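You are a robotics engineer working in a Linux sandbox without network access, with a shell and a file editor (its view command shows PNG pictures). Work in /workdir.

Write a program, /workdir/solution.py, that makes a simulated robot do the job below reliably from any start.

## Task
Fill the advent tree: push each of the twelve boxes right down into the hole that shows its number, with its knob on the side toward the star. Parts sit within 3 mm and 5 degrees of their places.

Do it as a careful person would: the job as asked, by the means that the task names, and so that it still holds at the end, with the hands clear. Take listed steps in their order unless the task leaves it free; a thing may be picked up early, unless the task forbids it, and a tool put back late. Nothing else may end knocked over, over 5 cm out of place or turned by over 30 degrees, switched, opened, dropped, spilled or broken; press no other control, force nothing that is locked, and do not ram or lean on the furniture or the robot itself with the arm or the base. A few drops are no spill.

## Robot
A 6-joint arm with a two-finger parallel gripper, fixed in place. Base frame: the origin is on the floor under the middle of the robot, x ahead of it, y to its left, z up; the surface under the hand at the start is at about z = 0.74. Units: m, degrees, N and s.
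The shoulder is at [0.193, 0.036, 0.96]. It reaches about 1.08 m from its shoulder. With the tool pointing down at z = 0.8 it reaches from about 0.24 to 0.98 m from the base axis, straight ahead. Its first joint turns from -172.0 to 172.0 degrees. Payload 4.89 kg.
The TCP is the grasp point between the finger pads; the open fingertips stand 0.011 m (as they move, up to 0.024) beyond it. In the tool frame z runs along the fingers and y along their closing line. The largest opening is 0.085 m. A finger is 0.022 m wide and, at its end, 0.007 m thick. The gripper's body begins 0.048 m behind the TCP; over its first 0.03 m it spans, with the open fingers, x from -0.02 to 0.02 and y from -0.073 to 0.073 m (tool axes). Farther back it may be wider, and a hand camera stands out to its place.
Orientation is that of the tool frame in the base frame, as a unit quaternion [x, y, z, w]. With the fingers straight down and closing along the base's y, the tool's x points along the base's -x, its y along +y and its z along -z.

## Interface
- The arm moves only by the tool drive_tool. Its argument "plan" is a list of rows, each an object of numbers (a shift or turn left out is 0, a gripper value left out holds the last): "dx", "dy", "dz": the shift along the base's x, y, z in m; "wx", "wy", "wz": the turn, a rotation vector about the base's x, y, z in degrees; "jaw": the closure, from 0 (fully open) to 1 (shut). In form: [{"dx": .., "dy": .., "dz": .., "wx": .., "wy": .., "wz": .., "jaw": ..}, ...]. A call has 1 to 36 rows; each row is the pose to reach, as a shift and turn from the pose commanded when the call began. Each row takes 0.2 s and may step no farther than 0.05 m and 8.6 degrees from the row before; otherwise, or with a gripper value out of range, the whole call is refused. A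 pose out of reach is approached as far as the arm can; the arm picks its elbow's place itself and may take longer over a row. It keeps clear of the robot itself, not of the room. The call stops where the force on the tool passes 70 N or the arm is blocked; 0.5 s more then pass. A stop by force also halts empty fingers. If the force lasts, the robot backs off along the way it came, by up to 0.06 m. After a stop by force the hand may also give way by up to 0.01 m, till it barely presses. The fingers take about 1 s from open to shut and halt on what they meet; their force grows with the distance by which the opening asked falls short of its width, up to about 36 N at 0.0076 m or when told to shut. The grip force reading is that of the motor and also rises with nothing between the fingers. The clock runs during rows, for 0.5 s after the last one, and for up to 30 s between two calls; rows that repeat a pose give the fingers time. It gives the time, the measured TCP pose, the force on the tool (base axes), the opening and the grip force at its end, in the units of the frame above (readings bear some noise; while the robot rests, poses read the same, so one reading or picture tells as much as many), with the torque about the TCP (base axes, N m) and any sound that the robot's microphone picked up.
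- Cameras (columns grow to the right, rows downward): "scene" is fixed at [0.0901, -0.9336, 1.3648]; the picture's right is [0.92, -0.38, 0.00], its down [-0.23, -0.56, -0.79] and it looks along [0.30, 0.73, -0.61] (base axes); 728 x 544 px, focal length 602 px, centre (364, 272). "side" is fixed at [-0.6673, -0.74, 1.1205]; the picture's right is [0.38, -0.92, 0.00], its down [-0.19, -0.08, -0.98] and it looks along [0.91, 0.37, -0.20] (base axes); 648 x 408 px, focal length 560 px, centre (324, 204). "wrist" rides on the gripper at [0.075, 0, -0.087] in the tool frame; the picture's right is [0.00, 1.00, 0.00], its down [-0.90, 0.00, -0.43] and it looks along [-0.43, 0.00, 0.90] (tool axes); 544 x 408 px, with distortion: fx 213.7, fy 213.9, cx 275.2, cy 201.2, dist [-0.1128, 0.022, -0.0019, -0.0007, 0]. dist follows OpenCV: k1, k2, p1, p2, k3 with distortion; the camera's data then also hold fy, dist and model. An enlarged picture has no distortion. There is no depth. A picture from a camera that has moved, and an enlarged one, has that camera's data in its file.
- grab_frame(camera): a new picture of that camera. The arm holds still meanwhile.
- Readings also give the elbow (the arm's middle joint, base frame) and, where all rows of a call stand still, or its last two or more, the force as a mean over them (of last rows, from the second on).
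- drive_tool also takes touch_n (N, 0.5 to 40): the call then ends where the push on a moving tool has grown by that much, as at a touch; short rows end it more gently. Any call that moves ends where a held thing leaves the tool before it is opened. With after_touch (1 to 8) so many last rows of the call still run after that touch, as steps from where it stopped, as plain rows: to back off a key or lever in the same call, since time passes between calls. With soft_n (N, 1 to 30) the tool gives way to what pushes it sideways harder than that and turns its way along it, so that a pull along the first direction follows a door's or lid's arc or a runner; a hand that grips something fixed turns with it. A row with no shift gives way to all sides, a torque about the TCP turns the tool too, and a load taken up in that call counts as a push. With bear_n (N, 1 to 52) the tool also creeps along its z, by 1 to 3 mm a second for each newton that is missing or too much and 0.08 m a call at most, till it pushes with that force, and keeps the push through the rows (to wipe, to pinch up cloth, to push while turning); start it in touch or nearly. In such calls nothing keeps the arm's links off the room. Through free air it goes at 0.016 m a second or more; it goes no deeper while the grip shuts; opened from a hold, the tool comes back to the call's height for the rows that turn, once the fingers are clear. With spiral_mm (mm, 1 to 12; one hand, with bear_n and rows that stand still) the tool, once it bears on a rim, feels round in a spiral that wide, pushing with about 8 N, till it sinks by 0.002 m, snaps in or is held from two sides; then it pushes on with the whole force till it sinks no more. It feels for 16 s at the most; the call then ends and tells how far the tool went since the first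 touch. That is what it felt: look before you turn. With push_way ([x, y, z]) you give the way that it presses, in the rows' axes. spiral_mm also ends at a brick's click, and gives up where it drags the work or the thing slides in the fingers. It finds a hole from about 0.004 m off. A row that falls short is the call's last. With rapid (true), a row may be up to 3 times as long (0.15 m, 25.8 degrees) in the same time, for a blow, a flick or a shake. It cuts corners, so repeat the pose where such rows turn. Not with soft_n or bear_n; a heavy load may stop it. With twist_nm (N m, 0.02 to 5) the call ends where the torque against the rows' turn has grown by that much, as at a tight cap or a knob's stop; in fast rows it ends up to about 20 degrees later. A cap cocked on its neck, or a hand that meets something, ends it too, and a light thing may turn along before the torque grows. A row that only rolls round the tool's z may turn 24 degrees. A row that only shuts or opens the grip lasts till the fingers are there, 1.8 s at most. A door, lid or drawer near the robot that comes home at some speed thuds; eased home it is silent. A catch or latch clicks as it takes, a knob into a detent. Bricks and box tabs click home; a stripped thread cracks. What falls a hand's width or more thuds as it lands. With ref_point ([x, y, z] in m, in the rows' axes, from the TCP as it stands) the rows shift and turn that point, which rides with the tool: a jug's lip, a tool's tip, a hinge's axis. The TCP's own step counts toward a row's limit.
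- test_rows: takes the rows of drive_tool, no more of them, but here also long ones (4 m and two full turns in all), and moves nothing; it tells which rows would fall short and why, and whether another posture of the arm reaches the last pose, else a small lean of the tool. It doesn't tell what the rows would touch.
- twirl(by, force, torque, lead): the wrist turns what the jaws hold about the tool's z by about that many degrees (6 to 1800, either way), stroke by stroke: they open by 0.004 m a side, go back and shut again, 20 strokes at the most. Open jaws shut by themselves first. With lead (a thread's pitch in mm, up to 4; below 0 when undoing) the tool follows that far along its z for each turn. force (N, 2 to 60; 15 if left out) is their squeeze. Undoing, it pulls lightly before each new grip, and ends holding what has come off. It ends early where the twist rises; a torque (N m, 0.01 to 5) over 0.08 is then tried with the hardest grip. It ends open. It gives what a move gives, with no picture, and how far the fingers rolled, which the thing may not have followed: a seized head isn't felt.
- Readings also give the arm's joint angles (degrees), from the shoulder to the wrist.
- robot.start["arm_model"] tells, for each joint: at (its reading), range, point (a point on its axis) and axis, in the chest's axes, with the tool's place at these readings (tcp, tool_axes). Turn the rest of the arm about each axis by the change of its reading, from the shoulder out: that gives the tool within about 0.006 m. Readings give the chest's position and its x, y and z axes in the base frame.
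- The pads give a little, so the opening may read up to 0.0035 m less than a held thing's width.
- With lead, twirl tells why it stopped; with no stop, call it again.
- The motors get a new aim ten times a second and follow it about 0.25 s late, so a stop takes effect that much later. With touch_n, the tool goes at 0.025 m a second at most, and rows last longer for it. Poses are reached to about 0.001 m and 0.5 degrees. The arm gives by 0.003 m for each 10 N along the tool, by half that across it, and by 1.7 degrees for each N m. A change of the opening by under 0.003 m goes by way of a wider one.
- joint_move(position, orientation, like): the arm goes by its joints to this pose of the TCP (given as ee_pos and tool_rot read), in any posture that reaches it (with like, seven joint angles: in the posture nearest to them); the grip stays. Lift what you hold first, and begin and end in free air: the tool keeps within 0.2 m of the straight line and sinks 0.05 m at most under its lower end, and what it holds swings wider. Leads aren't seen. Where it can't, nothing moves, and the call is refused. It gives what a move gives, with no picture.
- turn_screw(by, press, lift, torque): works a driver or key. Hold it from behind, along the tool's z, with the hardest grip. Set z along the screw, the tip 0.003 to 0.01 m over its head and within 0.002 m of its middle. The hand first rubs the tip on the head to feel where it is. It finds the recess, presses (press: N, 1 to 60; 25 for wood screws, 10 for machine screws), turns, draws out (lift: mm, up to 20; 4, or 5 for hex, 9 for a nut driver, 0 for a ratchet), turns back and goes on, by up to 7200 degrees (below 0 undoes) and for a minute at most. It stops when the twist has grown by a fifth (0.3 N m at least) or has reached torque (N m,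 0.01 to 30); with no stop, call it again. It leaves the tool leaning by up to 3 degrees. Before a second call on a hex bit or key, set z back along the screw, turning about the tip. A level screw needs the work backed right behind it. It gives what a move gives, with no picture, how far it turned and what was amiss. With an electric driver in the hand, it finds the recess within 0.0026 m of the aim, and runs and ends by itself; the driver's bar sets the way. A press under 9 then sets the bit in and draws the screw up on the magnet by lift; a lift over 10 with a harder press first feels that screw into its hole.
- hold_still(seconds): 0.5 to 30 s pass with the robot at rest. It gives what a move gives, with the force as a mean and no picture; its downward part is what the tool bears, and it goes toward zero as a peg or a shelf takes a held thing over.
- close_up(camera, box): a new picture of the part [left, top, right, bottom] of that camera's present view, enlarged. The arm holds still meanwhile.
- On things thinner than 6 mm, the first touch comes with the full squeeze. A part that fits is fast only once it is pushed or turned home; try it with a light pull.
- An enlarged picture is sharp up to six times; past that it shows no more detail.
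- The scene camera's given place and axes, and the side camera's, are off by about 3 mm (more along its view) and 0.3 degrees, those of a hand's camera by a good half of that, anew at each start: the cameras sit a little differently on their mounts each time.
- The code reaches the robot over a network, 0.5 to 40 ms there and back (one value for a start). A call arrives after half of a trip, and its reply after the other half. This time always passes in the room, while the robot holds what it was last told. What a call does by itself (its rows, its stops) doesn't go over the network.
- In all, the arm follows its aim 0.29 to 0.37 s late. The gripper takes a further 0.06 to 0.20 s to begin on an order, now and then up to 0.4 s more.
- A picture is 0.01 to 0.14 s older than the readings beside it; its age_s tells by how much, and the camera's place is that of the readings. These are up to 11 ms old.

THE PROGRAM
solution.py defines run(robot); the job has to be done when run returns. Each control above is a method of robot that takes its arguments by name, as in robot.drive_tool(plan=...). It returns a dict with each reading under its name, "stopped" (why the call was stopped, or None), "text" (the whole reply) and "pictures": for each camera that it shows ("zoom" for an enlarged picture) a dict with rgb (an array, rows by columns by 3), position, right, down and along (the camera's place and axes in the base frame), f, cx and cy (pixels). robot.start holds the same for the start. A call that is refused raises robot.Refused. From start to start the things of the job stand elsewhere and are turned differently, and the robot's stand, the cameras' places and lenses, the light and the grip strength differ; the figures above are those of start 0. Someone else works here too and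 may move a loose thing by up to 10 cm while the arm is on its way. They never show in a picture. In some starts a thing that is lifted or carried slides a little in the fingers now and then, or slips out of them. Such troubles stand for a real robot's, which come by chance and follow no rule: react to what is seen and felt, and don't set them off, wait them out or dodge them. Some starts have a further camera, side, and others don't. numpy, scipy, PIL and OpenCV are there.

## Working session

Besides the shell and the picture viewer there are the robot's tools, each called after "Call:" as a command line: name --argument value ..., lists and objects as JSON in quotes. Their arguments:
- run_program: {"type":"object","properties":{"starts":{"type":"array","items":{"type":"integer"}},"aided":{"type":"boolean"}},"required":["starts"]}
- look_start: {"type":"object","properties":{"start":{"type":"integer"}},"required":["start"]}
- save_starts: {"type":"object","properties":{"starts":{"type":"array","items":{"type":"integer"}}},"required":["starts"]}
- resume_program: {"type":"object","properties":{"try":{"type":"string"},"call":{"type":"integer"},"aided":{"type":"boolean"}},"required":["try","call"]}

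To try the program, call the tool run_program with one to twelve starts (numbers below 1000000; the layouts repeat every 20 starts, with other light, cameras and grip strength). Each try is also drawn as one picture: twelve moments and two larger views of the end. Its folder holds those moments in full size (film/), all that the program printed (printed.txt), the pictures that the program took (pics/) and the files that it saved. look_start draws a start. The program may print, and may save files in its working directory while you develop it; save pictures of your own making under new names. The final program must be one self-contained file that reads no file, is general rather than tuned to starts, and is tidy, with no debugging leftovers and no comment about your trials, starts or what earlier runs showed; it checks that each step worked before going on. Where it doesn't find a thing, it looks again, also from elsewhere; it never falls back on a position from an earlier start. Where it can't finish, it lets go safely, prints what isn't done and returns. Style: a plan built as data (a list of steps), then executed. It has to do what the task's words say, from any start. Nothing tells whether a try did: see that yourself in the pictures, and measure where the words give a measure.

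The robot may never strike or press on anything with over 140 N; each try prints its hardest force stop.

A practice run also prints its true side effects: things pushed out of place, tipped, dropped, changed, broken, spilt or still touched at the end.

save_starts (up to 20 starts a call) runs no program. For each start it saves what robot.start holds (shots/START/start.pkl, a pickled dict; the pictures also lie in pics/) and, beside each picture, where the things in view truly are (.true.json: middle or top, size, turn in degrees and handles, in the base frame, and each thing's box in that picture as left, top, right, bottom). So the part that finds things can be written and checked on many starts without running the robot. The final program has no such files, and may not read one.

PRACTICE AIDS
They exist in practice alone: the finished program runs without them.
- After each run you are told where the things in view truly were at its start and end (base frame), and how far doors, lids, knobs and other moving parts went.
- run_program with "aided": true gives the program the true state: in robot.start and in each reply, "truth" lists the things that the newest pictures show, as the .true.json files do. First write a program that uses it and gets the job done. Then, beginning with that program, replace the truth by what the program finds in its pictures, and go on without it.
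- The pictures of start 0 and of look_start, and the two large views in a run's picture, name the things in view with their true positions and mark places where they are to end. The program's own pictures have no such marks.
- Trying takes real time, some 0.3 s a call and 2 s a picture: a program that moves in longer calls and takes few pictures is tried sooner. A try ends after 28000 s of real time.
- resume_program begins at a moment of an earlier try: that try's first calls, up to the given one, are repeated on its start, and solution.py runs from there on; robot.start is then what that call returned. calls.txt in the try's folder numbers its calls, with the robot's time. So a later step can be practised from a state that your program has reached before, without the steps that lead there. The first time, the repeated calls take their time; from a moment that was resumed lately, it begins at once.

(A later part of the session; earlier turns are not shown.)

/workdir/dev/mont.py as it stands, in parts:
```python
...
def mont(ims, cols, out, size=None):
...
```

Call:
run_program --starts '[1,3,4,7]'

```text
start 1: the program ran to its end; ended at 424 s after 355 calls; force stops 0; side effects: none; picture: runs/007_start1/film.png
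truly, at the start (base frame, m): day one box middle [0.455, -0.6, 0.77], turned 5.0 degrees; day two box middle [0.648, -0.023, 0.77], turned -124.0 degrees; day three box middle [0.297, -0.544, 0.77], turned -43.0 degrees; day four box middle [0.659, -0.14, 0.77], turned 77.0 degrees; day five box middle [0.829, -0.201, 0.77], turned -90.0 degrees; day six box middle [0.402, -0.489, 0.77], turned 114.0 degrees; day seven box middle [0.677, -0.25, 0.77], turned -13.0 degrees; day eight box middle [0.366, -0.676, 0.77], turned 139.0 degrees; day nine box middle [0.776, -0.13, 0.77], turned -121.0 degrees; day ten box middle [0.165, -0.419, 0.767], turned -117.0 degrees; day eleven box middle [0.743, -0.354, 0.767], turned -46.0 degrees; day twelve box middle [0.284, -0.373, 0.77], turned 95.0 degrees; advent tree middle [0.5, -0.352, 0.765], turned -135.0 degrees; advent project board middle [0.495, -0.346, 0.744], turned -135.0 degrees
truly, at the end (base frame, m): day one box middle [0.549, -0.4, 0.776], turned -135.0 degrees; day two box middle [0.536, -0.352, 0.776], turned -135.0 degrees; day three box middle [0.502, -0.387, 0.776], turned -135.0 degrees; day four box middle [0.523, -0.304, 0.776], turned -135.0 degrees; day five box middle [0.488, -0.339, 0.776], turned -135.0 degrees; day six box middle [0.453, -0.374, 0.776], turned -135.0 degrees; day seven box middle [0.507, -0.26, 0.776], turned -135.0 degrees; day eight box middle [0.472, -0.296, 0.776], turned -135.0 degrees; day nine box middle [0.444, -0.323, 0.776], turned -135.0 degrees; day ten box middle [0.409, -0.358, 0.776], turned -135.0 degrees; day eleven box middle [0.445, -0.261, 0.776], turned -135.0 degrees; day twelve box middle [0.41, -0.296, 0.776], turned -135.0 degrees; advent tree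 middle [0.5, -0.352, 0.765], turned -135.0 degrees; advent project board middle [0.495, -0.346, 0.744], turned -135.0 degrees
.8] -135.05 sup 1.00
   #312 rel [-0.04  0.55 29.56  0.06  0.05  0.02] hand [-0.62 -0.71 -0.34  0.06  0.31 -0.01] s0.98 tree [ 488.4 -339. ] -135.05 sup 0.74
   #313 t=384.7 stopped in row 4: the force on the tool changed by as much as was asked; the commanded pose now lies on the row's line, as far along as the tool got ["stopped in row 4: the force on the tool changed by as much as was asked; the commanded pose now lies on the row's line, as far along as the tool got"] F [-0.6, 0.2, 0.0] gap 0.0117 [0.4523, -0.2687, 0.8336]
   #315 rel [ 0.03  0.52 24.18 -0.08  0.04  0.04] hand [-0.83 -0.48 -0.   -0.08  0.3   0.01] s0.98 tree [ 488.8 -338.9] -135.06 sup 0.98
   #319 rel [ 0.05  0.61 53.43 -0.12 -0.01 -0.01] hand [-0.93 -0.6  -0.12 -0.12  0.25  0.  ] s0.98 tree [ 488.8 -338.8] -135.01 sup 1.00
   #322 rel [-0.51 -0.43 30.39 -0.11 -0.02 -0.  ] hand [-0.84 -0.66 -0.11 -0.11  0.24  0.  ] s0.98 tree [ 488.6 -338.8] -135.02 sup 0.99
   #323 t=391.2 stopped in row 10: the force on the tool changed by as much as was asked; the commanded pose now lies on the row's line, as far along as the tool got ["stopped in row 10: the force on the tool changed by as much as was asked; the commanded pose now lies on the row's line, as far along as the tool got"] F [-0.2, 0.2, 0.1] gap 0.0117 [0.452, -0.2678, 0.8094]
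   #325 rel [-0.41 -0.34 -0.19 -0.12  0.06  0.21] hand [-0.81 -0.58  0.02 -0.39  0.08 -0.03] s0.98 tree [ 488.6 -339.1] -135.27 sup 0.90
   #329 saw 12:[ 284. -372.  778.] l0 h95 s0.98
#332 picked 12 t 402.9 real 589 q6 97.5 gap 0.0113 hand [-0.07 -0.42  0.56 -0.17  0.11  0.17]
   #336 rel [-1.13  2.21 54.26  0.03  0.09 -0.14] hand [-0.43  0.68  0.96 -0.33  0.33  0.17] s0.97 tree [ 488.6 -338.9] -135.08 sup 0.97
   #339 rel [ 0.06 -0.61 29.88  0.03  0.04  0.17] hand [-0.84  0.56  0.67 -0.33  0.28  0.26] s0.97 tree [ 488.9 -338.7] -135.09 sup 0.83
   #340 t=413.0 stopped in row 10: the force on the tool changed by as much as was asked; the commanded pose now lies on the row's line, as far along as the tool got ["stopped in row 10: the force on the tool changed by as much as was asked; the commanded pose now lies on the row's line, as far along as the tool got"] F [0.4, 0.3, 0.2] gap 0.0113 [0.4158, -0.3019, 0.8088]
   #342 rel [ 0.38 -6.99 -0.11 -0.09  0.17  0.02] hand [-0.82  0.66  0.65 -0.55  0.35 -0.01] s0.97 tree [ 493.5 -343.5] -135.06 sup 0.79
#354 seated [1, 2, 3, 4, 5, 6, 7, 8, 9, 10, 11, 12]
Done: all twelve boxes sit right down in their holes.
real 625 s

start 3: the program ran to its end; ended at 345 s after 339 calls; force stops 0; side effects: none; picture: runs/007_start3/film.png
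truly, at the start (base frame, m): day one box middle [0.447, -0.588, 0.77], turned -133.0 degrees; day two box middle [0.663, -0.081, 0.77], turned -114.0 degrees; day three box middle [0.33, -0.528, 0.77], turned -131.0 degrees; day four box middle [0.478, -0.175, 0.766], turned 154.0 degrees; day five box middle [0.825, -0.199, 0.77], turned 150.0 degrees; day six box middle [0.419, -0.467, 0.77], turned -92.0 degrees; day seven box middle [0.613, -0.247, 0.77], turned -134.0 degrees; day eight box middle [0.413, -0.704, 0.77], turned -164.0 degrees; day nine box middle [0.682, -0.188, 0.77], turned -2.0 degrees; day ten box middle [0.188, -0.47, 0.768], turned 166.0 degrees; day eleven box middle [0.713, -0.362, 0.77], turned 42.0 degrees; day twelve box middle [0.304, -0.38, 0.77], turned -141.0 degrees; advent tree middle [0.536, -0.387, 0.765], turned -135.0 degrees; advent project board middle [0.53, -0.382, 0.744], turned -135.0 degrees
truly, at the end (base frame, m): day one box middle [0.584, -0.435, 0.776], turned -135.0 degrees; day two box middle [0.57, -0.387, 0.776], turned -135.0 degrees; day three box middle [0.536, -0.421, 0.776], turned -135.0 degrees; day four box middle [0.559, -0.339, 0.776], turned -135.0 degrees; day five box middle [0.524, -0.374, 0.776], turned -135.0 degrees; day six box middle [0.488, -0.409, 0.776], turned -135.0 degrees; day seven box middle [0.543, -0.294, 0.776], turned -135.0 degrees; day eight box middle [0.507, -0.33, 0.776], turned -135.0 degrees; day nine box middle [0.48, -0.357, 0.776], turned -135.0 degrees; day ten box middle [0.444, -0.392, 0.776], turned -135.0 degrees; day eleven box middle [0.48, -0.296, 0.776], turned -135.0 degrees; day twelve box middle [0.446, -0.33, 0.776], turned -135.0 degrees; advent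 tree middle [0.536, -0.386, 0.765], turned -135.0 degrees; advent project board middle [0.53, -0.382, 0.744], turned -135.0 degrees
0.01  0.05 -0.21 -0.05 -0.24] hand [ 0.83 -1.01  0.86 -0.19 -0.42  6.16] s0.98 tree [ 523.3 -373.5] -135.19 sup 0.94
   #290 saw 12:[ 304. -380.  777.] l0 h-141 s0.98
#294 picked 12 t 315.4 real 495 q6 -23.3 gap 0.0113 hand [-0.29  0.59  0.5   0.14  0.17 -0.22]
   #298 rel [-1.64 -0.25 56.11  0.11  0.09 -0.24] hand [-0.12  0.48  0.13  0.1   0.1  -0.37] s0.97 tree [ 523.3 -373.3] -135.16 sup 0.97
   #301 rel [-0.11  1.17 28.65  0.07  0.07 -0.21] hand [-0.22  0.71  0.69  0.05  0.08 -0.22] s0.97 tree [ 523.3 -373.3] -135.19 sup 0.76
   #304 rel [-0.17  1.08 29.64  0.09  0.05  0.28] hand [-0.3   0.64  0.3   0.07  0.06 -0.25] s0.97 tree [ 523.4 -373.5] -135.20 sup 0.79
   #307 rel [ 1.27 -0.87 30.44  0.11  0.07  0.29] hand [ 0.02  0.35  0.54  0.09  0.07 -0.25] s0.97 tree [ 523.2 -373.4] -135.20 sup 0.96
   #310 rel [ 0.46  0.29 30.31 -0.01 -0.45 -0.21] hand [-0.35  0.45  0.49  0.01  0.07 -0.24] s0.97 tree [ 523.4 -373.3] -135.21 sup 0.83
   #311 t=325.4 stopped in row 4: the force on the tool changed by as much as was asked; the commanded pose now lies on the row's line, as far along as the tool got ["stopped in row 4: the force on the tool changed by as much as was asked; the commanded pose now lies on the row's line, as far along as the tool got"] F [0.2, -0.1, -0.5] gap 0.0113 [0.452, -0.3363, 0.8327]
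   #313 rel [ 0.26  0.41 24.   -0.01 -0.45 -0.2 ] hand [-0.03  0.47  0.4  -0.    0.07 -0.22] s0.97 tree [ 523.4 -373.3] -135.19 sup 0.88
   #317 rel [-0.9   0.26 54.4   0.09  0.01 -0.24] hand [ 0.05  0.6   0.42  0.08  0.02 -0.22] s0.97 tree [ 523.5 -373.4] -135.16 sup 0.97
   #320 rel [-0.05 -0.96 30.54  0.01  0.01  0.28] hand [-0.14  0.68  0.11  0.11  0.06 -0.33] s0.97 tree [ 523.4 -373.5] -135.17 sup 0.95
   #323 rel [-0.01 -0.27 29.36 -0.32  0.09 -0.1 ] hand [ 0.16  0.31  0.47  0.08  0.03 -0.28] s0.97 tree [ 523.1 -373.4] -135.21 sup 0.95
   #324 t=333.3 stopped in row 10: the force on the tool changed by as much as was asked; the commanded pose now lies on the row's line, as far along as the tool got ["stopped in row 10: the force on the tool changed by as much as was asked; the commanded pose now lies on the row's line, as far along as the tool got"] F [-0.6, -0.1, 1.2] gap 0.0113 [0.4516, -0.3362, 0.8087]
   #326 rel [-0.15 -6.85 -0.13 -0.29  0.05  0.07] hand [-0.12  0.4   0.16  0.05  0.08 -0.27] s0.97 tree [ 527.7 -378.5] -135.37 sup 0.76
#338 seated [1, 2, 3, 4, 5, 6, 7, 8, 9, 10, 11, 12]
Done: all twelve boxes sit right down in their holes.
real 558 s

start 4: the program ran to its end; ended at 442 s after 373 calls; force stops 0; side effects: none; picture: runs/007_start4/film.png
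truly, at the start (base frame, m): day one box middle [0.425, -0.552, 0.77], turned 141.0 degrees; day two box middle [0.629, -0.04, 0.77], turned 164.0 degrees; day three box middle [0.25, -0.547, 0.77], turned -151.0 degrees; day four box middle [0.472, -0.146, 0.77], turned 60.0 degrees; day five box middle [0.742, -0.254, 0.77], turned 43.0 degrees; day six box middle [0.358, -0.42, 0.77], turned 25.0 degrees; day seven box middle [0.648, -0.233, 0.77], turned -25.0 degrees; day eight box middle [0.318, -0.622, 0.77], turned 88.0 degrees; day nine box middle [0.672, -0.15, 0.77], turned 130.0 degrees; day ten box middle [0.238, -0.45, 0.77], turned 41.0 degrees; day eleven box middle [0.68, -0.315, 0.77], turned -138.0 degrees; day twelve box middle [0.215, -0.36, 0.765], turned -131.0 degrees; advent tree middle [0.5, -0.352, 0.765], turned -135.0 degrees; advent project board middle [0.495, -0.346, 0.744], turned -135.0 degrees
truly, at the end (base frame, m): day one box middle [0.55, -0.399, 0.776], turned -135.0 degrees; day two box middle [0.536, -0.351, 0.776], turned -135.0 degrees; day three box middle [0.502, -0.386, 0.776], turned -135.0 degrees; day four box middle [0.524, -0.303, 0.776], turned -134.0 degrees; day five box middle [0.488, -0.339, 0.776], turned -134.0 degrees; day six box middle [0.453, -0.374, 0.776], turned -134.0 degrees; day seven box middle [0.507, -0.259, 0.776], turned -135.0 degrees; day eight box middle [0.471, -0.295, 0.776], turned -135.0 degrees; day nine box middle [0.444, -0.323, 0.776], turned -134.0 degrees; day ten box middle [0.409, -0.358, 0.776], turned -135.0 degrees; day eleven box middle [0.444, -0.261, 0.776], turned -135.0 degrees; day twelve box middle [0.41, -0.295, 0.776], turned -135.0 degrees; advent tree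 middle [0.501, -0.351, 0.765], turned -135.0 degrees; advent project board middle [0.495, -0.346, 0.744], turned -135.0 degrees
34.45 sup 1.00
   #328 rel [-0.    0.14 29.9   0.04 -0.09 -0.15] hand [-0.36 -0.36  0.77  0.11 -0.3  -0.26] s0.98 tree [ 488.3 -338.2] -134.41 sup 0.99
   #329 t=405.0 stopped in row 10: the force on the tool changed by as much as was asked; the commanded pose now lies on the row's line, as far along as the tool got ["stopped in row 10: the force on the tool changed by as much as was asked; the commanded pose now lies on the row's line, as far along as the tool got"] F [0.5, -0.4, 1.5] gap 0.0113 [0.4505, -0.2676, 0.8083]
   #331 rel [-0.14 -0.63 -0.05 -0.1   0.02  0.17] hand [-0.41 -0.42  0.67 -0.14 -0.24 -0.25] s0.98 tree [ 488.  -338.8] -134.72 sup 0.92
   #336 saw 12:[ 213. -358.  772.] l18 h-131 s0.98
#340 picked 12 t 417.0 real 627 q6 -54.4 gap 0.0113 hand [-0.49 -0.36  1.13 -1.05 -0.31 -0.52]
   #344 rel [ 0.77 -1.88 53.4  -0.06  0.14 -0.41] hand [-0.56 -0.67  0.7  -1.02 -0.24 -0.5 ] s0.97 tree [ 488.4 -337.9] -134.40 sup 0.96
   #347 rel [-0.16  0.48 30.55 -0.05  0.14 -0.42] hand [-0.38  0.03  0.59 -1.02 -0.24 -0.51] s0.97 tree [ 488.4 -338.1] -134.40 sup 1.00
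   #348 t=423.5 stopped in row 4: the force on the tool changed by as much as was asked; the commanded pose now lies on the row's line, as far along as the tool got ["stopped in row 4: the force on the tool changed by as much as was asked; the commanded pose now lies on the row's line, as far along as the tool got"] F [0.5, -0.1, 0.3] gap 0.0113 [0.4167, -0.3025, 0.8321]
   #350 rel [ 0.    0.4  23.74 -0.17  0.23 -0.1 ] hand [-0.27 -0.39  0.95 -1.14 -0.15 -0.28] s0.98 tree [ 488.5 -338.1] -134.48 sup 0.79
   #354 rel [ 0.3   0.49 54.79 -0.03 -0.27  0.39] hand [-0.17 -0.53  1.07 -1.32 -0.16 -0.29] s0.98 tree [ 488.5 -337.9] -134.48 sup 0.96
   #357 rel [ 0.52 -0.1  29.99  0.26 -0.06 -0.1 ] hand [-0.15 -0.34  0.97 -1.2  -0.15 -0.27] s0.98 tree [ 488.4 -337.8] -134.48 sup 1.00
   #358 t=430.1 stopped in row 10: the force on the tool changed by as much as was asked; the commanded pose now lies on the row's line, as far along as the tool got ["stopped in row 10: the force on the tool changed by as much as was asked; the commanded pose now lies on the row's line, as far along as the tool got"] F [0.8, -0.9, 1.4] gap 0.0113 [0.4165, -0.3017, 0.8083]
   #360 rel [-0.24 -0.49 -0.07 -0.07  0.05 -0.47] hand [-0.46 -0.42  0.93 -1.53 -0.05 -0.27] s0.98 tree [ 489.2 -337.6] -134.11 sup 0.91
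#372 seated [1, 2, 3, 4, 5, 6, 7, 8, 9, 10, 11, 12]
Done: all twelve boxes sit right down in their holes.
real 676 s

start 7: the program ran to its end; ended at 534 s after 439 calls; force stops 0; side effects: none; picture: runs/007_start7/film.png
truly, at the start (base frame, m): day one box middle [0.434, -0.769, 0.77], turned -10.0 degrees; day two box middle [0.677, -0.277, 0.77], turned -81.0 degrees; day three box middle [0.267, -0.754, 0.77], turned 35.0 degrees; day four box middle [0.566, -0.278, 0.77], turned -121.0 degrees; day five box middle [0.824, -0.439, 0.77], turned 17.0 degrees; day six box middle [0.45, -0.639, 0.77], turned 63.0 degrees; day seven box middle [0.66, -0.426, 0.77], turned -24.0 degrees; day eight box middle [0.33, -0.837, 0.77], turned -170.0 degrees; day nine box middle [0.772, -0.355, 0.77], turned -75.0 degrees; day ten box middle [0.291, -0.649, 0.77], turned -141.0 degrees; day eleven box middle [0.727, -0.46, 0.77], turned -151.0 degrees; day twelve box middle [0.311, -0.552, 0.77], turned 8.0 degrees; advent tree middle [0.536, -0.529, 0.765], turned -135.0 degrees; advent project board middle [0.53, -0.523, 0.744], turned -135.0 degrees
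truly, at the end (base frame, m): day one box middle [0.583, -0.576, 0.776], turned -135.0 degrees; day two box middle [0.571, -0.528, 0.776], turned -135.0 degrees; day three box middle [0.536, -0.563, 0.776], turned -135.0 degrees; day four box middle [0.557, -0.48, 0.776], turned -135.0 degrees; day five box middle [0.523, -0.515, 0.776], turned -135.0 degrees; day six box middle [0.487, -0.55, 0.776], turned -135.0 degrees; day seven box middle [0.541, -0.436, 0.776], turned -135.0 degrees; day eight box middle [0.506, -0.471, 0.776], turned -135.0 degrees; day nine box middle [0.478, -0.498, 0.776], turned -135.0 degrees; day ten box middle [0.443, -0.534, 0.776], turned -135.0 degrees; day eleven box middle [0.479, -0.437, 0.776], turned -135.0 degrees; day twelve box middle [0.445, -0.472, 0.776], turned -135.0 degrees; advent tree middle [0.535, -0.528, 0.765], turned -135.0 degrees; advent project board middle [0.53, -0.523, 0.744], turned -135.0 degrees
   #388 rel [-0.32  0.26 -0.12 -0.23  0.04  0.05] hand [ 1.42  0.98  0.11 -0.28  0.13 11.26] s0.97 tree [ 523.4 -515.9] -134.74 sup 0.86
#400 seated [1, 2, 3, 4, 5, 6, 8, 9, 10, 11, 12]
   #402 saw 2:[ 571. -529.  784.] l0 h-135 s0.82 4:[ 558. -481.  784.] l0 h-134 s0.90 7:[ 660. -428.  777.] l0 h-27 s0.98
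   #404 saw 7:[ 660. -428.  778.] l0 h-27 s0.98
#407 picked 7 t 511.9 real 748 q6 -107.7 gap 0.0115 hand [ 0.64  0.96 -0.02  0.01  0.19  0.06]
   #411 rel [-0.31  0.83 54.75  0.23  0.08  0.37] hand [-0.34  1.83 -0.05 -0.01  0.36  0.05] s0.86 tree [ 523.2 -515.7] -134.73 sup 1.00
   #414 rel [-7.6   0.51 30.44  0.26  0.07 -0.07] hand [-0.    1.65 -0.11 -0.02  0.45 -0.07] s0.87 tree [ 518.3 -520.5] -134.77 sup 0.69
   #417 rel [ 1.27 -5.87 29.9  -0.47  0.   -0.64] hand [-0.16  2.1  -0.16 -0.08  0.28 -0.06] s0.85 tree [ 523.6 -524.2] -134.19 sup 0.71
   #420 rel [-0.5   5.64 30.31  0.23 -0.05  0.41] hand [ 0.07  1.97 -0.35 -0.12  0.18 -0.04] s0.86 tree [ 518.5 -520.6] -134.76 sup 0.65
   #423 rel [ 0.17  0.34 29.31  0.22 -0.02  0.44] hand [ 0.12  1.68 -0.08 -0.06  0.36 -0.02] s0.85 tree [ 518.4 -520.6] -134.77 sup 0.65
   #424 t=523.2 stopped in row 4: the force on the tool changed by as much as was asked; the commanded pose now lies on the row's line, as far along as the tool got ["stopped in row 4: the force on the tool changed by as much as was asked; the commanded pose now lies on the row's line, as far along as the tool got"] F [-0.2, 0.1, -0.1] gap 0.0113 [0.5427, -0.4465, 0.8364]
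   #426 rel [ 0.37 -5.06 27.49 -0.36 -1.89 -0.52] hand [-0.13  1.9   0.07 -0.59 -1.61 -0.35] s0.86 tree [ 523.7 -524.3] -134.14 sup 0.71
   #430 rel [ 6.9   6.09 55.01  0.05  0.33  0.76] hand [ 0.13  2.05 -0.   -0.7  -1.47 -0.32] s0.84 tree [ 523.3 -515.7] -134.77 sup 0.54
   #433 rel [-0.28  0.18 29.25  0.38 -0.02  0.21] hand [-0.01  1.66  0.28 -0.66 -1.43 -0.32] s0.86 tree [ 522.9 -516. ] -134.74 sup 1.00
   #434 t=529.6 stopped in row 10: the force on the tool changed by as much as was asked; the commanded pose now lies on the row's line, as far along as the tool got ["stopped in row 10: the force on the tool changed by as much as was asked; the commanded pose now lies on the row's line, as far along as the tool got"] F [-0.4, 0.0, 0.5] gap 0.0113 [0.5468, -0.4419, 0.8093]
   #436 rel [-6.95 -5.49  0.64 -0.18  0.07  0.  ] hand [-0.02  1.79  0.11 -1.2  -1.36 -0.37] s0.88 tree [ 523.  -524.9] -134.57 sup 0.70
Done: all twelve boxes sit right down in their holes.
real 788 s
```

```bash
cd /workdir; sed -e 's/stopped in row \([0-9]*\): the force on the tool changed.*\] F/TOUCH row \1 F/' runs/007_start7/printed.txt | cut -c1-220 | head -190
```

```text
#3 tree [ 525.54 -514.    780.95   -0.     -0.   -134.83]
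#13 mount [-3.01  1.19 -0.33  0.05 -0.01  0.11] tree [ 523.82 -516.62  781.51   -0.     -0.   -134.91]
#15 holes [1, 2, 3, 4, 5, 6, 7, 8, 9, 10, 11, 12]
   #19 saw 4:[ 567. -278.  777.] l0 h-121 s0.97 2:[ 678. -278.  777.] l0 h-81 s0.78
   #23 saw 10:[ 292. -650.  777.] l1 h-141 s0.87 12:[ 312. -552.  777.] l1 h8 s0.98
   #25 saw 6:[ 450. -639.  778.] l0 h63 s0.96 10:[ 291. -650.  777.] l0 h-141 s0.99
   #27 saw 1:[ 435. -770.  777.] l0 h-10 s0.98 6:[ 450. -640.  777.] l0 h63 s0.96
   #31 saw 5:[ 825. -439.  778.] l0 h17 s0.97 11:[ 727. -460.  777.] l0 h-151 s0.81 7:[ 661. -426.  777.] l0 h-24 s0.93
   #33 saw 2:[ 677. -277.  777.] l0 h-81 s0.78 7:[ 661. -426.  777.] l0 h-24 s0.98
   #35 saw 2:[ 678. -278.  777.] l0 h-81 s0.98
   #39 saw 4:[ 567. -278.  777.] l0 h-121 s0.93
   #47 saw 10:[ 292. -649.  778.] l0 h-141 s0.86
   #49 saw 10:[ 292. -649.  777.] l0 h-141 s0.98 3:[ 267. -755.  777.] l0 h35 s0.96
   #51 saw 1:[ 435. -770.  777.] l0 h-10 s0.98 8:[ 330. -838.  777.] l0 h-170 s0.72
   #59 saw 5:[ 825. -439.  778.] l0 h17 s0.97
   #61 saw 5:[ 825. -439.  778.] l0 h17 s0.94
   #63 saw 9:[ 773. -355.  777.] l0 h-75 s0.83
   #65 saw 1:[ 435. -770.  777.] l0 h-10 s0.98
#68 picked 1 t 83.9 real 114 q6 -153.0 gap 0.0113 hand [ 0.54  0.46  0.33  0.37 -0.23 -0.66]
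   #72 rel [-1.32  1.59 54.84  0.08 -0.12 -0.08] hand [-0.38  1.67  0.59  0.51  0.07 -0.59] s0.96 tree [ 523.7 -516.5] -134.92 sup 0.90
   #75 rel [ 0.21 -0.52 29.48  0.07 -0.14 -0.05] hand [ 0.11  1.56  0.17  0.5   0.04 -0.67] s0.96 tree [ 523.5 -516.7] -134.92 sup 0.97
   #76 t=93.6 TOUCH row 11 F [-0.7, 0.2, 0.5] gap 0.0113 [0.5893, -0.5831, 0.8089]
   #78 rel [ 0.41 -0.26 -0.12 -0.07  0.02 -0.  ] hand [-0.28  1.7   0.27  0.35  0.2  -0.67] s0.97 tree [ 523.4 -516.5] -134.97 sup 0.97
   #82 saw 2:[ 678. -278.  778.] l0 h-81 s0.98
#86 picked 2 t 104.6 real 138 q6 -43.4 gap 0.0113 hand [ 0.32  0.65 -0.33  0.38  0.37  0.48]
   #90 rel [ 0.02  1.64 52.74  5.69 -0.13  0.48] hand [-0.03  1.68 -0.82  5.76  0.28  0.54] s0.94 tree [ 523.4 -516.3] -134.95 sup 0.98
   #93 rel [-0.48  0.3  30.29  0.11  0.01 -0.05] hand [ 0.29  1.49 -0.69  5.72  0.24  0.61] s0.95 tree [ 523.3 -516.5] -134.93 sup 0.96
   #94 t=112.7 TOUCH row 10 F [0.3, -0.7, 0.2] gap 0.0113 [0.5791, -0.5372, 0.8092]
   #96 rel [-0.35  0.51 -0.1  -0.07  0.01 -0.03] hand [-0.17  1.67 -0.86  5.53  0.26  0.6 ] s0.96 tree [ 523.5 -516.6] -134.96 sup 0.95
   #101 saw 3:[ 267. -755.  777.] l0 h35 s0.96
#104 picked 3 t 126.5 real 164 q6 150.3 gap 0.0111 hand [-0.11 -0.28 -0.11 -0.17  0.18  0.13]
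   #109 rel [ 1.38  1.67 54.39  0.02  0.26  0.33] hand [ 0.11  1.41  0.36 -0.01  0.37  0.13] s0.81 tree [ 523.4 -516.6] -134.97 sup 0.98
   #112 rel [-0.17 -0.33 31.56  1.74  0.06  3.06] hand [0.52 1.75 1.38 1.71 0.17 3.25] s0.83 tree [ 523.5 -516.6] -134.98 sup 0.97
   #115 rel [-0.24  0.74 30.13 -0.12 -0.38 -0.05] hand [0.19 1.36 1.17 1.64 0.22 3.15] s0.82 tree [ 523.5 -516.4] -134.95 sup 0.99
   #116 t=140.2 TOUCH row 11 F [0.2, -0.2, 0.6] gap 0.0111 [0.5433, -0.5707, 0.8075]
   #118 rel [-0.03  0.42 -0.15 -0.1  -0.07  0.05] hand [0.33 1.52 1.55 1.58 0.38 3.42] s0.85 tree [ 523.7 -516.6] -134.94 sup 0.97
   #122 saw 4:[ 567. -278.  777.] l0 h-121 s0.97
#125 picked 4 t 149.8 real 202 q6 -10.4 gap 0.0114 hand [ 0.29 -0.33 -0.31 -0.4   1.07  0.43]
   #129 rel [-0.86  1.07 54.    0.05 -0.08  0.25] hand [-0.21 -0.54 -0.36 -0.34  1.15  0.48] s0.97 tree [ 523.5 -516.5] -134.94 sup 0.97
   #132 rel [ 0.42 -0.49 29.8  -0.02 -0.09  0.27] hand [ 0.12 -0.25 -0.14 -0.4   1.14  0.49] s0.97 tree [ 523.6 -516.9] -134.95 sup 0.99
   #133 t=157.7 TOUCH row 11 F [0.4, 0.3, 1.5] gap 0.0114 [0.5653, -0.4877, 0.8094]
   #135 rel [ 0.39 -0.13 -0.07 -0.18 -0.04  0.11] hand [-0.28 -0.36  0.03 -0.56  1.19  0.46] s0.97 tree [ 523.4 -516.3] -134.83 sup 0.96
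   #139 saw 5:[ 824. -440.  777.] l0 h17 s0.98
#143 picked 5 t 170.7 real 236 q6 -145.1 gap 0.0114 hand [-0.21  0.48  0.6  -0.22  0.18 -0.9 ]
   #145 t=174.0 stopped in row 8: the held thing left the tool; the commanded pose is now the measured one ['stopped in row 8: the held thing left the tool; the commanded pose is now the measured one'] F [-0.8, -1.2, 0.7
put box 5 into its hole: the move was stopped in row 8: the held thing left the tool; the commanded pose is now the measured one
   #149 saw 5:[ 800. -430.  777.] l0 h-2 s0.98 11:[ 728. -460.  777.] l0 h-151 s0.81 7:[ 661. -426.  777.] l0 h-24 s0.93 9:[ 773. -355.  777.] l0 h-75 s0.72
   #151 saw 5:[ 799. -430.  777.] l0 h-2 s0.97
#154 picked 5 t 191.2 real 262 q6 -126.3 gap 0.0112 hand [ 0.59 -0.2   0.31 -0.02 -0.12 -0.02]
   #158 rel [-0.29  1.73 53.68  0.2   0.03 -0.29] hand [ 0.04  1.36  0.17  0.08 -0.   -0.08] s0.92 tree [ 523.5 -516.5] -134.81 sup 0.98
   #161 rel [ 0.25 -0.5  30.32  0.11  0.04  0.29] hand [ 0.12  1.1   0.16 -0.01  0.01 -0.1 ] s0.92 tree [ 523.6 -516.5] -134.80 sup 0.99
   #162 t=201.1 TOUCH row 10 F [-0.9, 0.0, 0.3] gap 0.0112 [0.5298, -0.5224, 0.8091]
   #164 rel [-0.36  0.43 -0.06 -0.04  0.05  0.23] hand [-0.41  1.18  0.11 -0.15  0.04 -0.08] s0.92 tree [ 523.6 -516.3] -134.83 sup 0.96
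   #169 saw 6:[ 450. -640.  777.] l0 h63 s0.96
#172 picked 6 t 213.9 real 306 q6 137.7 gap 0.0109 hand [-0.3   0.39 -0.01 -0.11 -1.04  0.05]
   #177 rel [-0.24  2.35 55.26 -0.08  0.12 -0.03] hand [-0.39  1.86  0.41 -0.05 -0.88  0.09] s0.91 tree [ 523.5 -515.9] -134.80 sup 0.96
   #180 rel [ 0.1  -0.26 29.78 -0.17  0.12 -0.09] hand [-0.01  2.09  0.46 -0.15 -0.87  0.03] s0.91 tree [ 523.5 -516.2] -134.80 sup 0.99
   #181 t=225.1 TOUCH row 10 F [0.7, -0.3, -0.2] gap 0.0109 [0.4932, -0.5571, 0.8089]
   #183 rel [-0.23 -0.28 -0.09 -0.03  0.13 -0.04] hand [-0.09  2.06  0.27 -0.01 -0.85  0.07] s0.91 tree [ 523.6 -516.4] -134.81 sup 0.97
   #187 saw 7:[ 661. -426.  778.] l0 h-24 s0.98
#190 picked 7 t 236.3 real 344 q6 -111.0 gap 0.0112 hand [ 0.8  -0.04  0.81 -0.11  0.03 -0.42]
put box 7 into its hole: the box cannot be made out in the fingers
   #196 t=248.8 TOUCH row 6 F [0.4, -0.3, 0.8] gap 0.0112 [0.6635, -0.4178, 0.8024]
   #200 saw 4:[ 558. -481.  784.] l1 h-135 s0.88 11:[ 728. -460.  777.] l0 h-151 s0.79 7:[ 660. -426.  777.] l0 h-24 s0.97
   #202 saw 7:[ 661. -427.  777.] l0 h-24 s0.98
#206 picked 7 t 267.9 real 383 q6 -111.5 gap 0.0113 hand [ 0.49 -0.7   0.28  0.29 -0.06 -0.89]
put box 7 into its hole: the box cannot be made out in the fingers
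   #212 t=280.3 TOUCH row 6 F [0.4, 0.4, 1.4] gap 0.0115 [0.6632, -0.4168, 0.8025]
   #216 saw 4:[ 558. -481.  783.] l0 h-135 s0.86 11:[ 727. -460.  777.] l0 h-151 s0.79 7:[ 659. -426.  777.] l0 h-28 s0.98
   #218 saw 7:[ 659. -426.  778.] l0 h-28 s0.98
#221 picked 7 t 298.4 real 421 q6 -107.7 gap 0.0113 hand [ 0.5   0.08  0.15 -0.13  0.35 -0.45]
put box 7 into its hole: the box cannot be made out in the fingers
   #227 t=310.9 TOUCH row 6 F [-0.3, -0.5, 1.1] gap 0.0113 [0.6627, -0.4186, 0.8029]
   #231 saw 2:[ 572. -529.  784.] l0 h-135 s0.85 4:[ 558. -481.  784.] l0 h-135 s0.90 11:[ 728. -460.  778.] l0 h-151 s0.75 7:[ 659. -427.  777.] l0 h-28 s0.98
   #233 saw 7:[ 659. -427.  778.] l0 h-28 s0.98
#236 picked 7 t 329.0 real 462 q6 -107.4 gap 0.0114 hand [ 0.59 -0.04  0.34  0.03  0.13 -0.17]
put box 7 into its hole: the box cannot be made out in the fingers
   #242 t=341.4 TOUCH row 6 F [0.8, -0.2, 1.3] gap 0.0114 [0.6627, -0.4186, 0.803]
   #246 saw 4:[ 558. -481.  783.] l0 h-134 s0.90 11:[ 728. -460.  777.] l0 h-151 s0.79 2:[ 571. -529.  783.] l1 h-135 s0.81 7:[ 659. -427.  777.] l0 h-28 s0.98
   #248 saw 7:[ 659. -428.  778.] l0 h-28 s0.98
#251 picked 7 t 359.0 real 501 q6 -107.7 gap 0.0113 hand [ 0.64  0.24  0.51  0.03  0.31 -0.05]
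   #255 rel [-0.66  0.56 55.37  0.22  0.08  0.2 ] hand [-0.45  1.16  0.45  0.05  0.5  -0.06] s0.80 tree [ 523.6 -516.5] -134.82 sup 0.99
put box 7 into its hole: the box cannot be made out in the fingers
   #261 t=374.0 TOUCH row 6 F [-0.2, 0.5, -0.5] gap 0.0113 [0.6629, -0.4197, 0.8029]
   #265 saw 8:[ 330. -838.  778.] l0 h-170 s0.97
#268 picked 8 t 386.0 real 538 q6 -1.0 gap 0.0112 hand [-0.42  0.2   0.52 -0.42 -1.1  -0.  ]
   #272 rel [ 0.3   1.41 54.57  2.31  0.23 -0.34] hand [-0.12  0.66  0.23  2.32 -0.98 -0.11] s0.95 tree [ 523.6 -516.4] -134.82 sup 0.98
   #275 rel [-0.94  0.48 29.39  0.29 -0.03  0.09] hand [-0.14  0.78 -0.3   2.28 -0.92 -0.04] s0.96 tree [ 523.8 -516.5] -134.80 sup 0.98
   #278 rel [-0.19 -0.44 29.42 -0.25  0.05  0.09] hand [ 0.14  0.67  0.46  2.24 -0.86 -0.06] s0.95 tree [ 523.6 -516.5] -134.82 sup 0.93
   #279 t=394.5 TOUCH row 4 F [-0.2, 0.1, 0.3] gap 0.0112 [0.5129, -0.4797, 0.8331]
   #281 rel [ 0.55  0.32 24.3  -1.54  0.25 -0.03] hand [-0.11  0.31  0.16  0.95 -0.66 -0.06] s0.96 tree [ 523.  -515.6] -134.69 sup 0.94
   #285 rel [ 0.63  0.48 54.77  0.14 -0.12 -0.01] hand [-0.14  0.83  0.22  0.96 -0.61 -0.04] s0.95 tree [ 523.  -515.9] -134.70 sup 0.98
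   #288 rel [-0.74  0.18 29.32  0.03 -0.12 -0.02] hand [ 0.01  0.6   0.66  0.85 -0.61 -0.03] s0.95 tree [ 523.1 -515.9] -134.68 sup 0.99
   #289 t=401.0 TOUCH row 10 F [0.4, -0.4, 0.1] gap 0.0112 [0.5134, -0.4785, 0.8084]
   #291 rel [-0.39  0.49 -0.07 -0.01 -0.01  0.01] hand [ 0.21  0.71  0.73  0.82 -0.51 -0.01] s0.95 tree [ 523.1 -516.1] -134.69 sup 0.97
   #295 saw 9:[ 773. -356.  777.] l0 h-75 s0.98
#298 picked 9 t 410.3 real 580 q6 -50.5 gap 0.0114 hand [0.39 0.55 1.03 0.01 2.18 0.17]
   #302 rel [-0.48 -0.01 55.57 -0.02 -0.09 -0.25] hand [-0.05  1.05  0.96 -0.14  2.01  0.23] s0.86 tree [ 523.1 -515.7] -134.70 sup 0.99
   #305 rel [ 0.56  0.39 29.25  0.37  0.27 -0.19] hand [-0.15  1.03  0.96 -0.09  2.    0.29] s0.87 tree [ 523.1 -515.7] -134.68 sup 0.99
   #306 t=417.1 TOUCH row 3 F [-0.9, 0.5, 0.4] gap 0.0114 [0.4859, -0.5055, 0.8332]
   #308 rel [-0.23  1.14 24.88  0.34  0.21 -0.18] hand [-0.26  1.12  0.99 -0.02  1.97  0.18] s0.88 tree [ 523.1 -515.7] -134.71 sup 0.96
   #312 rel [ 0.53  0.16 55.75  0.06 -0.2   0.32] hand [-0.35  1.3   0.91  0.05  1.93  0.18] s0.87 tree [ 523.3 -515.7] -134.70 sup 0.98
   #315 rel [-0.28 -0.04 30.21 -0.04 -0.23 -0.22] hand [-0.32  1.45  0.68  0.1   1.86  0.17] s0.88 tree [ 523.2 -515.7] -134.68 sup 0.98
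   #316 t=423.5 TOUCH row 10 F [1.3, -0.1, 0.5] gap 0.0114 [0.4852, -0.5045, 0.8084]
   #318 rel [-0.31 -0.16 -0.02  0.04 -0.24 -0.2 ] hand [-0.23  1.31  0.88  0.06  1.8   0.15] s0.88 tree [ 523.1 -515.9] -134.72 sup 0.95
   #322 saw 10:[ 292. -650.  777.] l0 h-141 s0.98
#325 picked 10 t 433.1 real 619 q6 -30.2 gap 0.0117 hand [-0.08  0.01 -0.42  0.12 -0.09  0.  ]
   #329 rel [ 0.87  1.82 53.06  0.35 -0.09 -0.44] hand [ 0.25  0.38 -0.41  0.13 -0.18 -0.08] s0.98 tree [ 523.  -515.7] -134.67 sup 0.88
   #332 rel [-0.24 -1.09 29.73  0.37 -0.1   0.01] hand [-0.16  0.49 -0.69  0.15 -0.2  -0.04] s0.98 tree [ 523.1 -515.5] -134.61 sup 0.98
   #335 rel [-0.14  0.09 29.86 -0.33 -0.08  0.08] hand [-0.38  0.25 -0.42  0.17 -0.12 -0.03] s0.98 tree [ 523.2 -515.3] -134.67 sup 0.96
   #336 t=441.6 TOUCH row 10 F [1.1, 0.1, 0.4] gap 0.0117 [0.4496, -0.5414, 0.8096]
   #338 rel [ 0.4  -0.19 -0.09 -0.28  0.01  0.04] hand [-0.29  0.92 -0.65  0.22 -0.02 -0.06] s0.98 tree [ 523.4 -515.6] -134.67 sup 0.91
   #342 saw 11:[ 728. -460.  778.] l0 h-151 s0.98
#345 picked 11 t 451.7 real 650 q6 16.7 gap 0.0113 hand [-0.14  0.26  0.41 -0.15  0.02  0.16]
   #349 rel [ 0.14  1.95 53.45  6.1  -0.4   2.52] hand [ 0.25  1.33  0.12  5.87 -0.12  2.46] s0.98 tree [ 523.2 -515.9] -134.71 sup 0.95
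   #352 rel [ 0.15 -0.79 29.47  0.14 -0.03 -0.1 ] hand [ 0.27  1.12 -0.02  5.83 -0.02  2.52] s0.97 tree [ 523.2 -515.8] -134.72 sup 0.94
   #355 rel [-0.43 -0.08 30.47  0.16 -0.01 -0.09] hand [ 0.56  0.94  0.01  5.86 -0.    2.5 ] s0.98 tree [ 523.2 -515.9] -134.74 sup 0.99
   #356 t=460.7 TOUCH row 11 F [0.3, -0.3, 0.5] gap 0.0113 [0.4872, -0.4454, 0.808]
   #358 rel [-0.45 -0.29 -0.13  0.04  0.04 -0.05] hand [0.08 1.03 0.23 5.73 0.04 2.56] s0.98 tree [ 523.5 -515.9] -134.72 sup 0.98
   #362 saw 12:[ 312. -552.  777.] l0 h8 s0.98
#365 picked 12 t 472.5 real 685 q6 -165.1 gap 0.0117 hand [ 2.09 -0.21  0.16  0.4   0.2  11.35]
   #369 rel [-0.1   1.37 54.83  0.06  0.6   0.11] hand [ 1.45  1.39  0.17  0.37  0.27 11.34] s0.97 tree [ 523.5 -515.9] -134.73 sup 0.90
   #372 rel [-0.56  0.7  29.38  0.04 -0.22  0.13] hand [ 1.76  1.13  0.12  0.35  0.29 11.35] s0.97 tree [ 523.3 -515.9] -134.73 sup 0.91
   #375 rel [ 0.1  -0.02 30.44  0.01 -0.18 -0.35] hand [ 1.45  1.04  0.15  0.32  0.33 11.37] s0.97 tree [ 523.3 -515.7] -134.74 sup 0.83
   #376 t=482.2 TOUCH row 4 F [0.3, 0.8, -0.3] gap 0.0117 [0.4505, -0.4786, 0.8334]
   #378 rel [ 0.54 -0.53 24.49  0.01 -0.36 -0.4 ] hand [ 1.89  1.04  0.26  0.37  0.04 11.33] s0.97 tree [ 523.1 -515.7] -134.73 sup 0.81
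   #382 rel [ 0.08 -0.06 54.23 -0.38 -0.06  0.09] hand [ 1.87  0.95  0.29  0.34 -0.04 11.33] s0.97 tree [ 523.1 -515.7] -134.71 sup 0.91
   #385 rel [ 0.08  0.3  29.87  0.32 -0.07  0.08] hand [ 1.63  1.25  0.18  0.27  0.07 11.3 ] s0.97 tree [ 523.4 -516. ] -134.72 sup 0.87
   #386 t=488.7 TOUCH row 11 F [0.4, 1.2, 0.3] gap 0.0117 [0.4514, -0.4789, 0.8091]
   #388 rel [-0.32  0.26 -0.12 -0.23  0.04  0.05] hand [ 1.42  0.98  0.11 -0.28  0.13 11.26] s0.97 tree [ 523.4 -515.9] -134.74 sup 0.86
#400 seated [1, 2, 3, 4, 5, 6, 8, 9, 10, 11, 12]
   #402 saw 2:[ 571. -529.  784.] l0 h-135 s0.82 4:[ 558. -481.  784.] l0 h-134 s0.90 7:[ 660. -428.  777.] l0 h-27 s0.98
   #404 saw 7:[ 660. -428.  778.] l0 h-27 s0.98
#407 picked 7 t 511.9 real 748 q6 -107.7 gap 0.0115 hand [ 0.64  0.96 -0.02  0.01  0.19  0.06]
   #411 rel [-0.31  0.83 54.75  0.23  0.08  0.37] hand [-0.34  1.83 -0.05 -0.01  0.36  0.05] s0.86 tree [ 523.2 -515.7] -134.73 sup 1.00
   #414 rel [-7.6   0.51 30.44  0.26  0.07 -0.07] hand [-0.    1.65 -0.11 -0.02  0.45 -0.07] s0.87 tree [ 518.3 -520.5] -134.77 sup 0.69
   #417 rel [ 1.27 -5.87 29.9  -0.47  0.   -0.64] hand [-0.16  2.1  -0.16 -0.08  0.28 -0.06] s0.85 tree [ 523.6 -524.2] -134.19 sup 0.71
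   #420 rel [-0.5   5.64 30.31  0.23 -0.05  0.41] hand [ 0.07  1.97 -0.35 -0.12  0.18 -0.04] s0.86 tree [ 518.5 -520.6] -134.76 sup 0.65
   #423 rel [ 0.17  0.34 29.31  0.22 -0.02  0.44] hand [ 0.12  1.68 -0.08 -0.06  0.36 -0.02] s0.85 tree [ 518.4 -520.6] -134.77 sup 0.65
   #424 t=523.2 TOUCH row 4 F [-0.2, 0.1, -0.1] gap 0.0113 [0.5427, -0.4465, 0.8364]
   #426 rel [ 0.37 -5.06 27.49 -0.36 -1.89 -0.52] hand [-0.13  1.9   0.07 -0.59 -1.61 -0.35] s0.86 tree [ 523.7 -524.3] -134.14 sup 0.71
   #430 rel [ 6.9   6.09 55.01  0.05  0.33  0.76] hand [ 0.13  2.05 -0.   -0.7  -1.47 -0.32] s0.84 tree [ 523.3 -515.7] -134.77 sup 0.54
   #433 rel [-0.28  0.18 29.25  0.38 -0.02  0.21] hand [-0.01  1.66  0.28 -0.66 -1.43 -0.32] s0.86 tree [ 522.9 -516. ] -134.74 sup 1.00
   #434 t=529.6 TOUCH row 10 F [-0.4, 0.0, 0.5] gap 0.0113 [0.5468, -0.4419, 0.8093]
   #436 rel [-6.95 -5.49  0.64 -0.18  0.07  0.  ] hand [-0.02  1.79  0.11 -1.2  -1.36 -0.37] s0.88 tree [ 523.  -524.9] -134.57 sup 0.70
Done: all twelve boxes sit right down in their holes.
real 788 s
```

View /workdir/runs/007_start7/film.png

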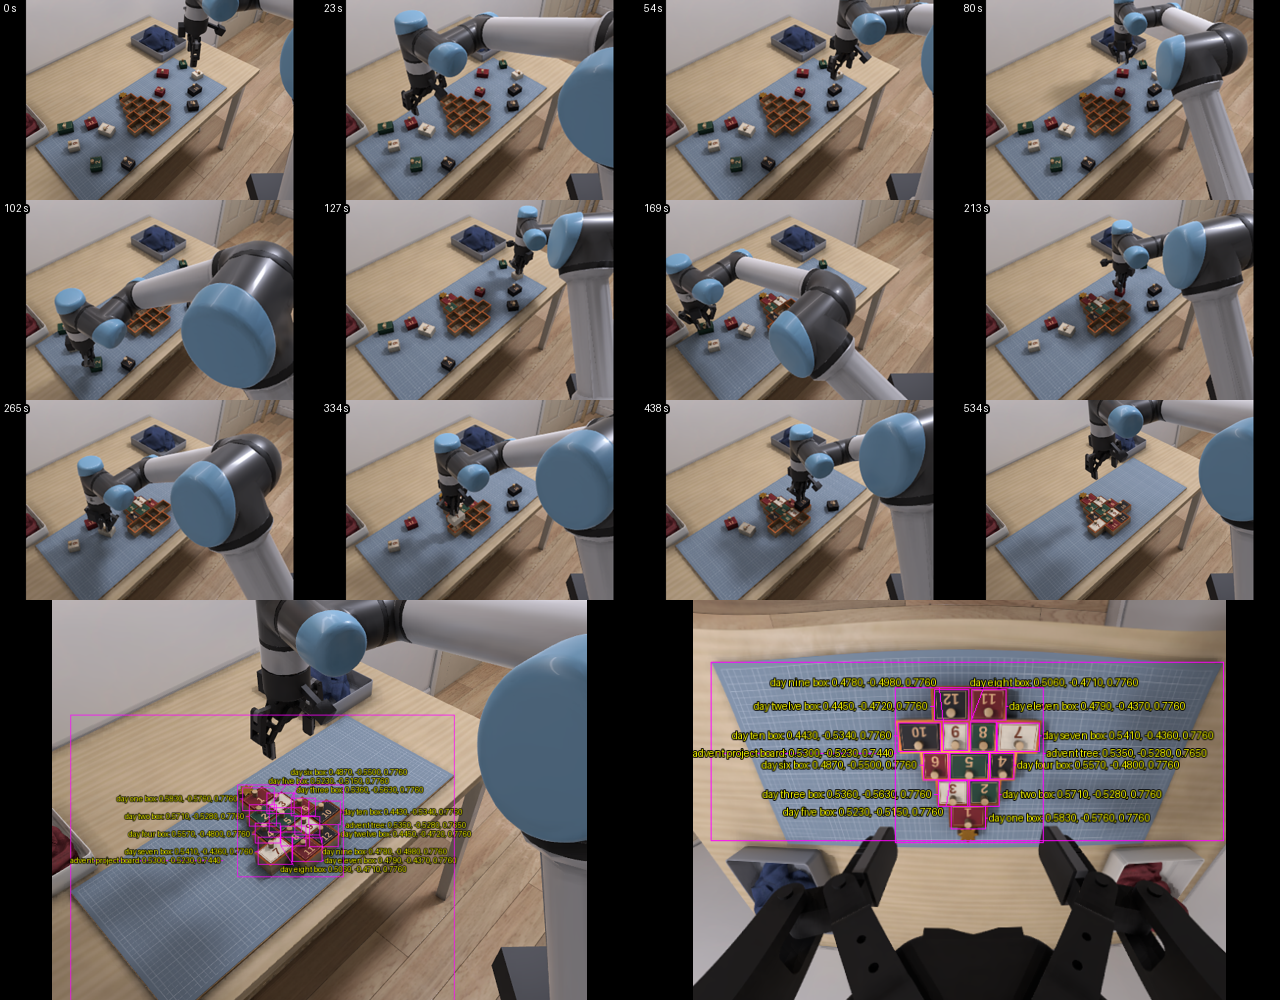

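```bash
cd /workdir; cat > dev/lg.py <<'EOF'
import pickle, cv2, numpy as np, sys
sys.path.insert(0,'/workdir/dev')
from mont import mont
def load(run):
    return pickle.load(open('/workdir/runs/%s/log.pkl'%run,'rb'))
def pic(L,i,cam=None):
    ps=L[i][2]['pictures']; p=ps[cam] if cam else next(iter(ps.values()))
    return dict(p,rgb=cv2.imdecode(p['rgb'],cv2.IMREAD_COLOR))
def reading(L,i):
    while 'ee_pos' not in L[i][2]: i-=1
    return L[i][2]
if __name__=='__main__':
    L=load(sys.argv[1]); cols=int(sys.argv[2])
    ims=[]
    for a in sys.argv[3:]:
        im=pic(L,int(a))['rgb'].copy(); cv2.putText(im,a,(5,25),0,0.9,(255,255,0),2); ims.append(im)
    mont(ims,cols,'/workdir/m1.png')
EOF
cat dev/mont.py; ls runs/007_start7; python3 dev/lg.py 007_start7 3 193 254 413 414 417 436
```

```text
import sys, cv2, numpy as np
def mont(ims, cols, out, size=None):
    ims=[cv2.imread(i) if isinstance(i,str) else i for i in ims]
    if size: ims=[cv2.resize(i,size,interpolation=cv2.INTER_CUBIC) for i in ims]
    h=max(i.shape[0] for i in ims); w=max(i.shape[1] for i in ims)
    rows=(len(ims)+cols-1)//cols
    M=np.zeros((rows*h,cols*w,3),np.uint8)
    for k,i in enumerate(ims):
        if i.ndim==2: i=np.dstack([i]*3)
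        M[k//cols*h:k//cols*h+i.shape[0],k%cols*w:k%cols*w+i.shape[1]]=i
    cv2.imwrite(out,M)
if __name__=='__main__':
    mont(sys.argv[3:], int(sys.argv[2]), sys.argv[1])
calls.txt
film
film.png
pics
printed.txt
solution.pyTraceback (most recent call last):
  File "/workdir/dev/lg.py", line 13, in <module>
    L=load(sys.argv[1]); cols=int(sys.argv[2])
  File "/workdir/dev/lg.py", line 5, in load
    return pickle.load(open('/workdir/runs/%s/log.pkl'%run,'rb'))
                       ~~~~^^^^^^^^^^^^^^^^^^^^^^^^^^^^^^^^^^^^^
FileNotFoundError: [Errno 2] No such file or directory: '/workdir/runs/007_start7/log.pkl'
```

```bash
cd /workdir; cat > dev/lg.py <<'EOF'
import pickle, cv2, numpy as np, sys, glob, json
sys.path.insert(0,'/workdir/dev')
from mont import mont
def load(run):
    return pickle.load(open('/workdir/runs/%s/log.pkl'%run,'rb'))
def pic(run,i,cam='*'):
    f=sorted(glob.glob('/workdir/runs/%s/pics/%03d_%s.png'%(run,i,cam)))[0]
    return dict(json.load(open(f[:-3]+'json')),rgb=cv2.imread(f)[...,::-1].copy())
def reading(L,i):
    while 'ee_pos' not in L[i][2]: i-=1
    return L[i][2]
if __name__=='__main__':
    run=sys.argv[1]; cols=int(sys.argv[2])
    ims=[]
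    for a in sys.argv[3:]:
        if ':' in a: run,a=a.split(':')
        im=pic(run,int(a))['rgb'][...,::-1].copy(); cv2.putText(im,a,(5,25),0,0.9,(255,255,0),2); ims.append(im)
    mont(ims,cols,'/workdir/m1.png')
EOF
python3 dev/lg.py 007_start7 3 193 254 413 414 417 436
```

```text
Traceback (most recent call last):
  File "/workdir/dev/lg.py", line 17, in <module>
    im=pic(run,int(a))['rgb'][...,::-1].copy(); cv2.putText(im,a,(5,25),0,0.9,(255,255,0),2); ims.append(im)
       ~~~^^^^^^^^^^^^
  File "/workdir/dev/lg.py", line 7, in pic
    f=sorted(glob.glob('/workdir/runs/%s/pics/%03d_%s.png'%(run,i,cam)))[0]
      ~~~~~~~~~~~~~~~~~~~~~~~~~~~~~~~~~~~~~~~~~~~~~~~~~~~~~~~~~~~~~~~~~~^^^
IndexError: list index out of range
```

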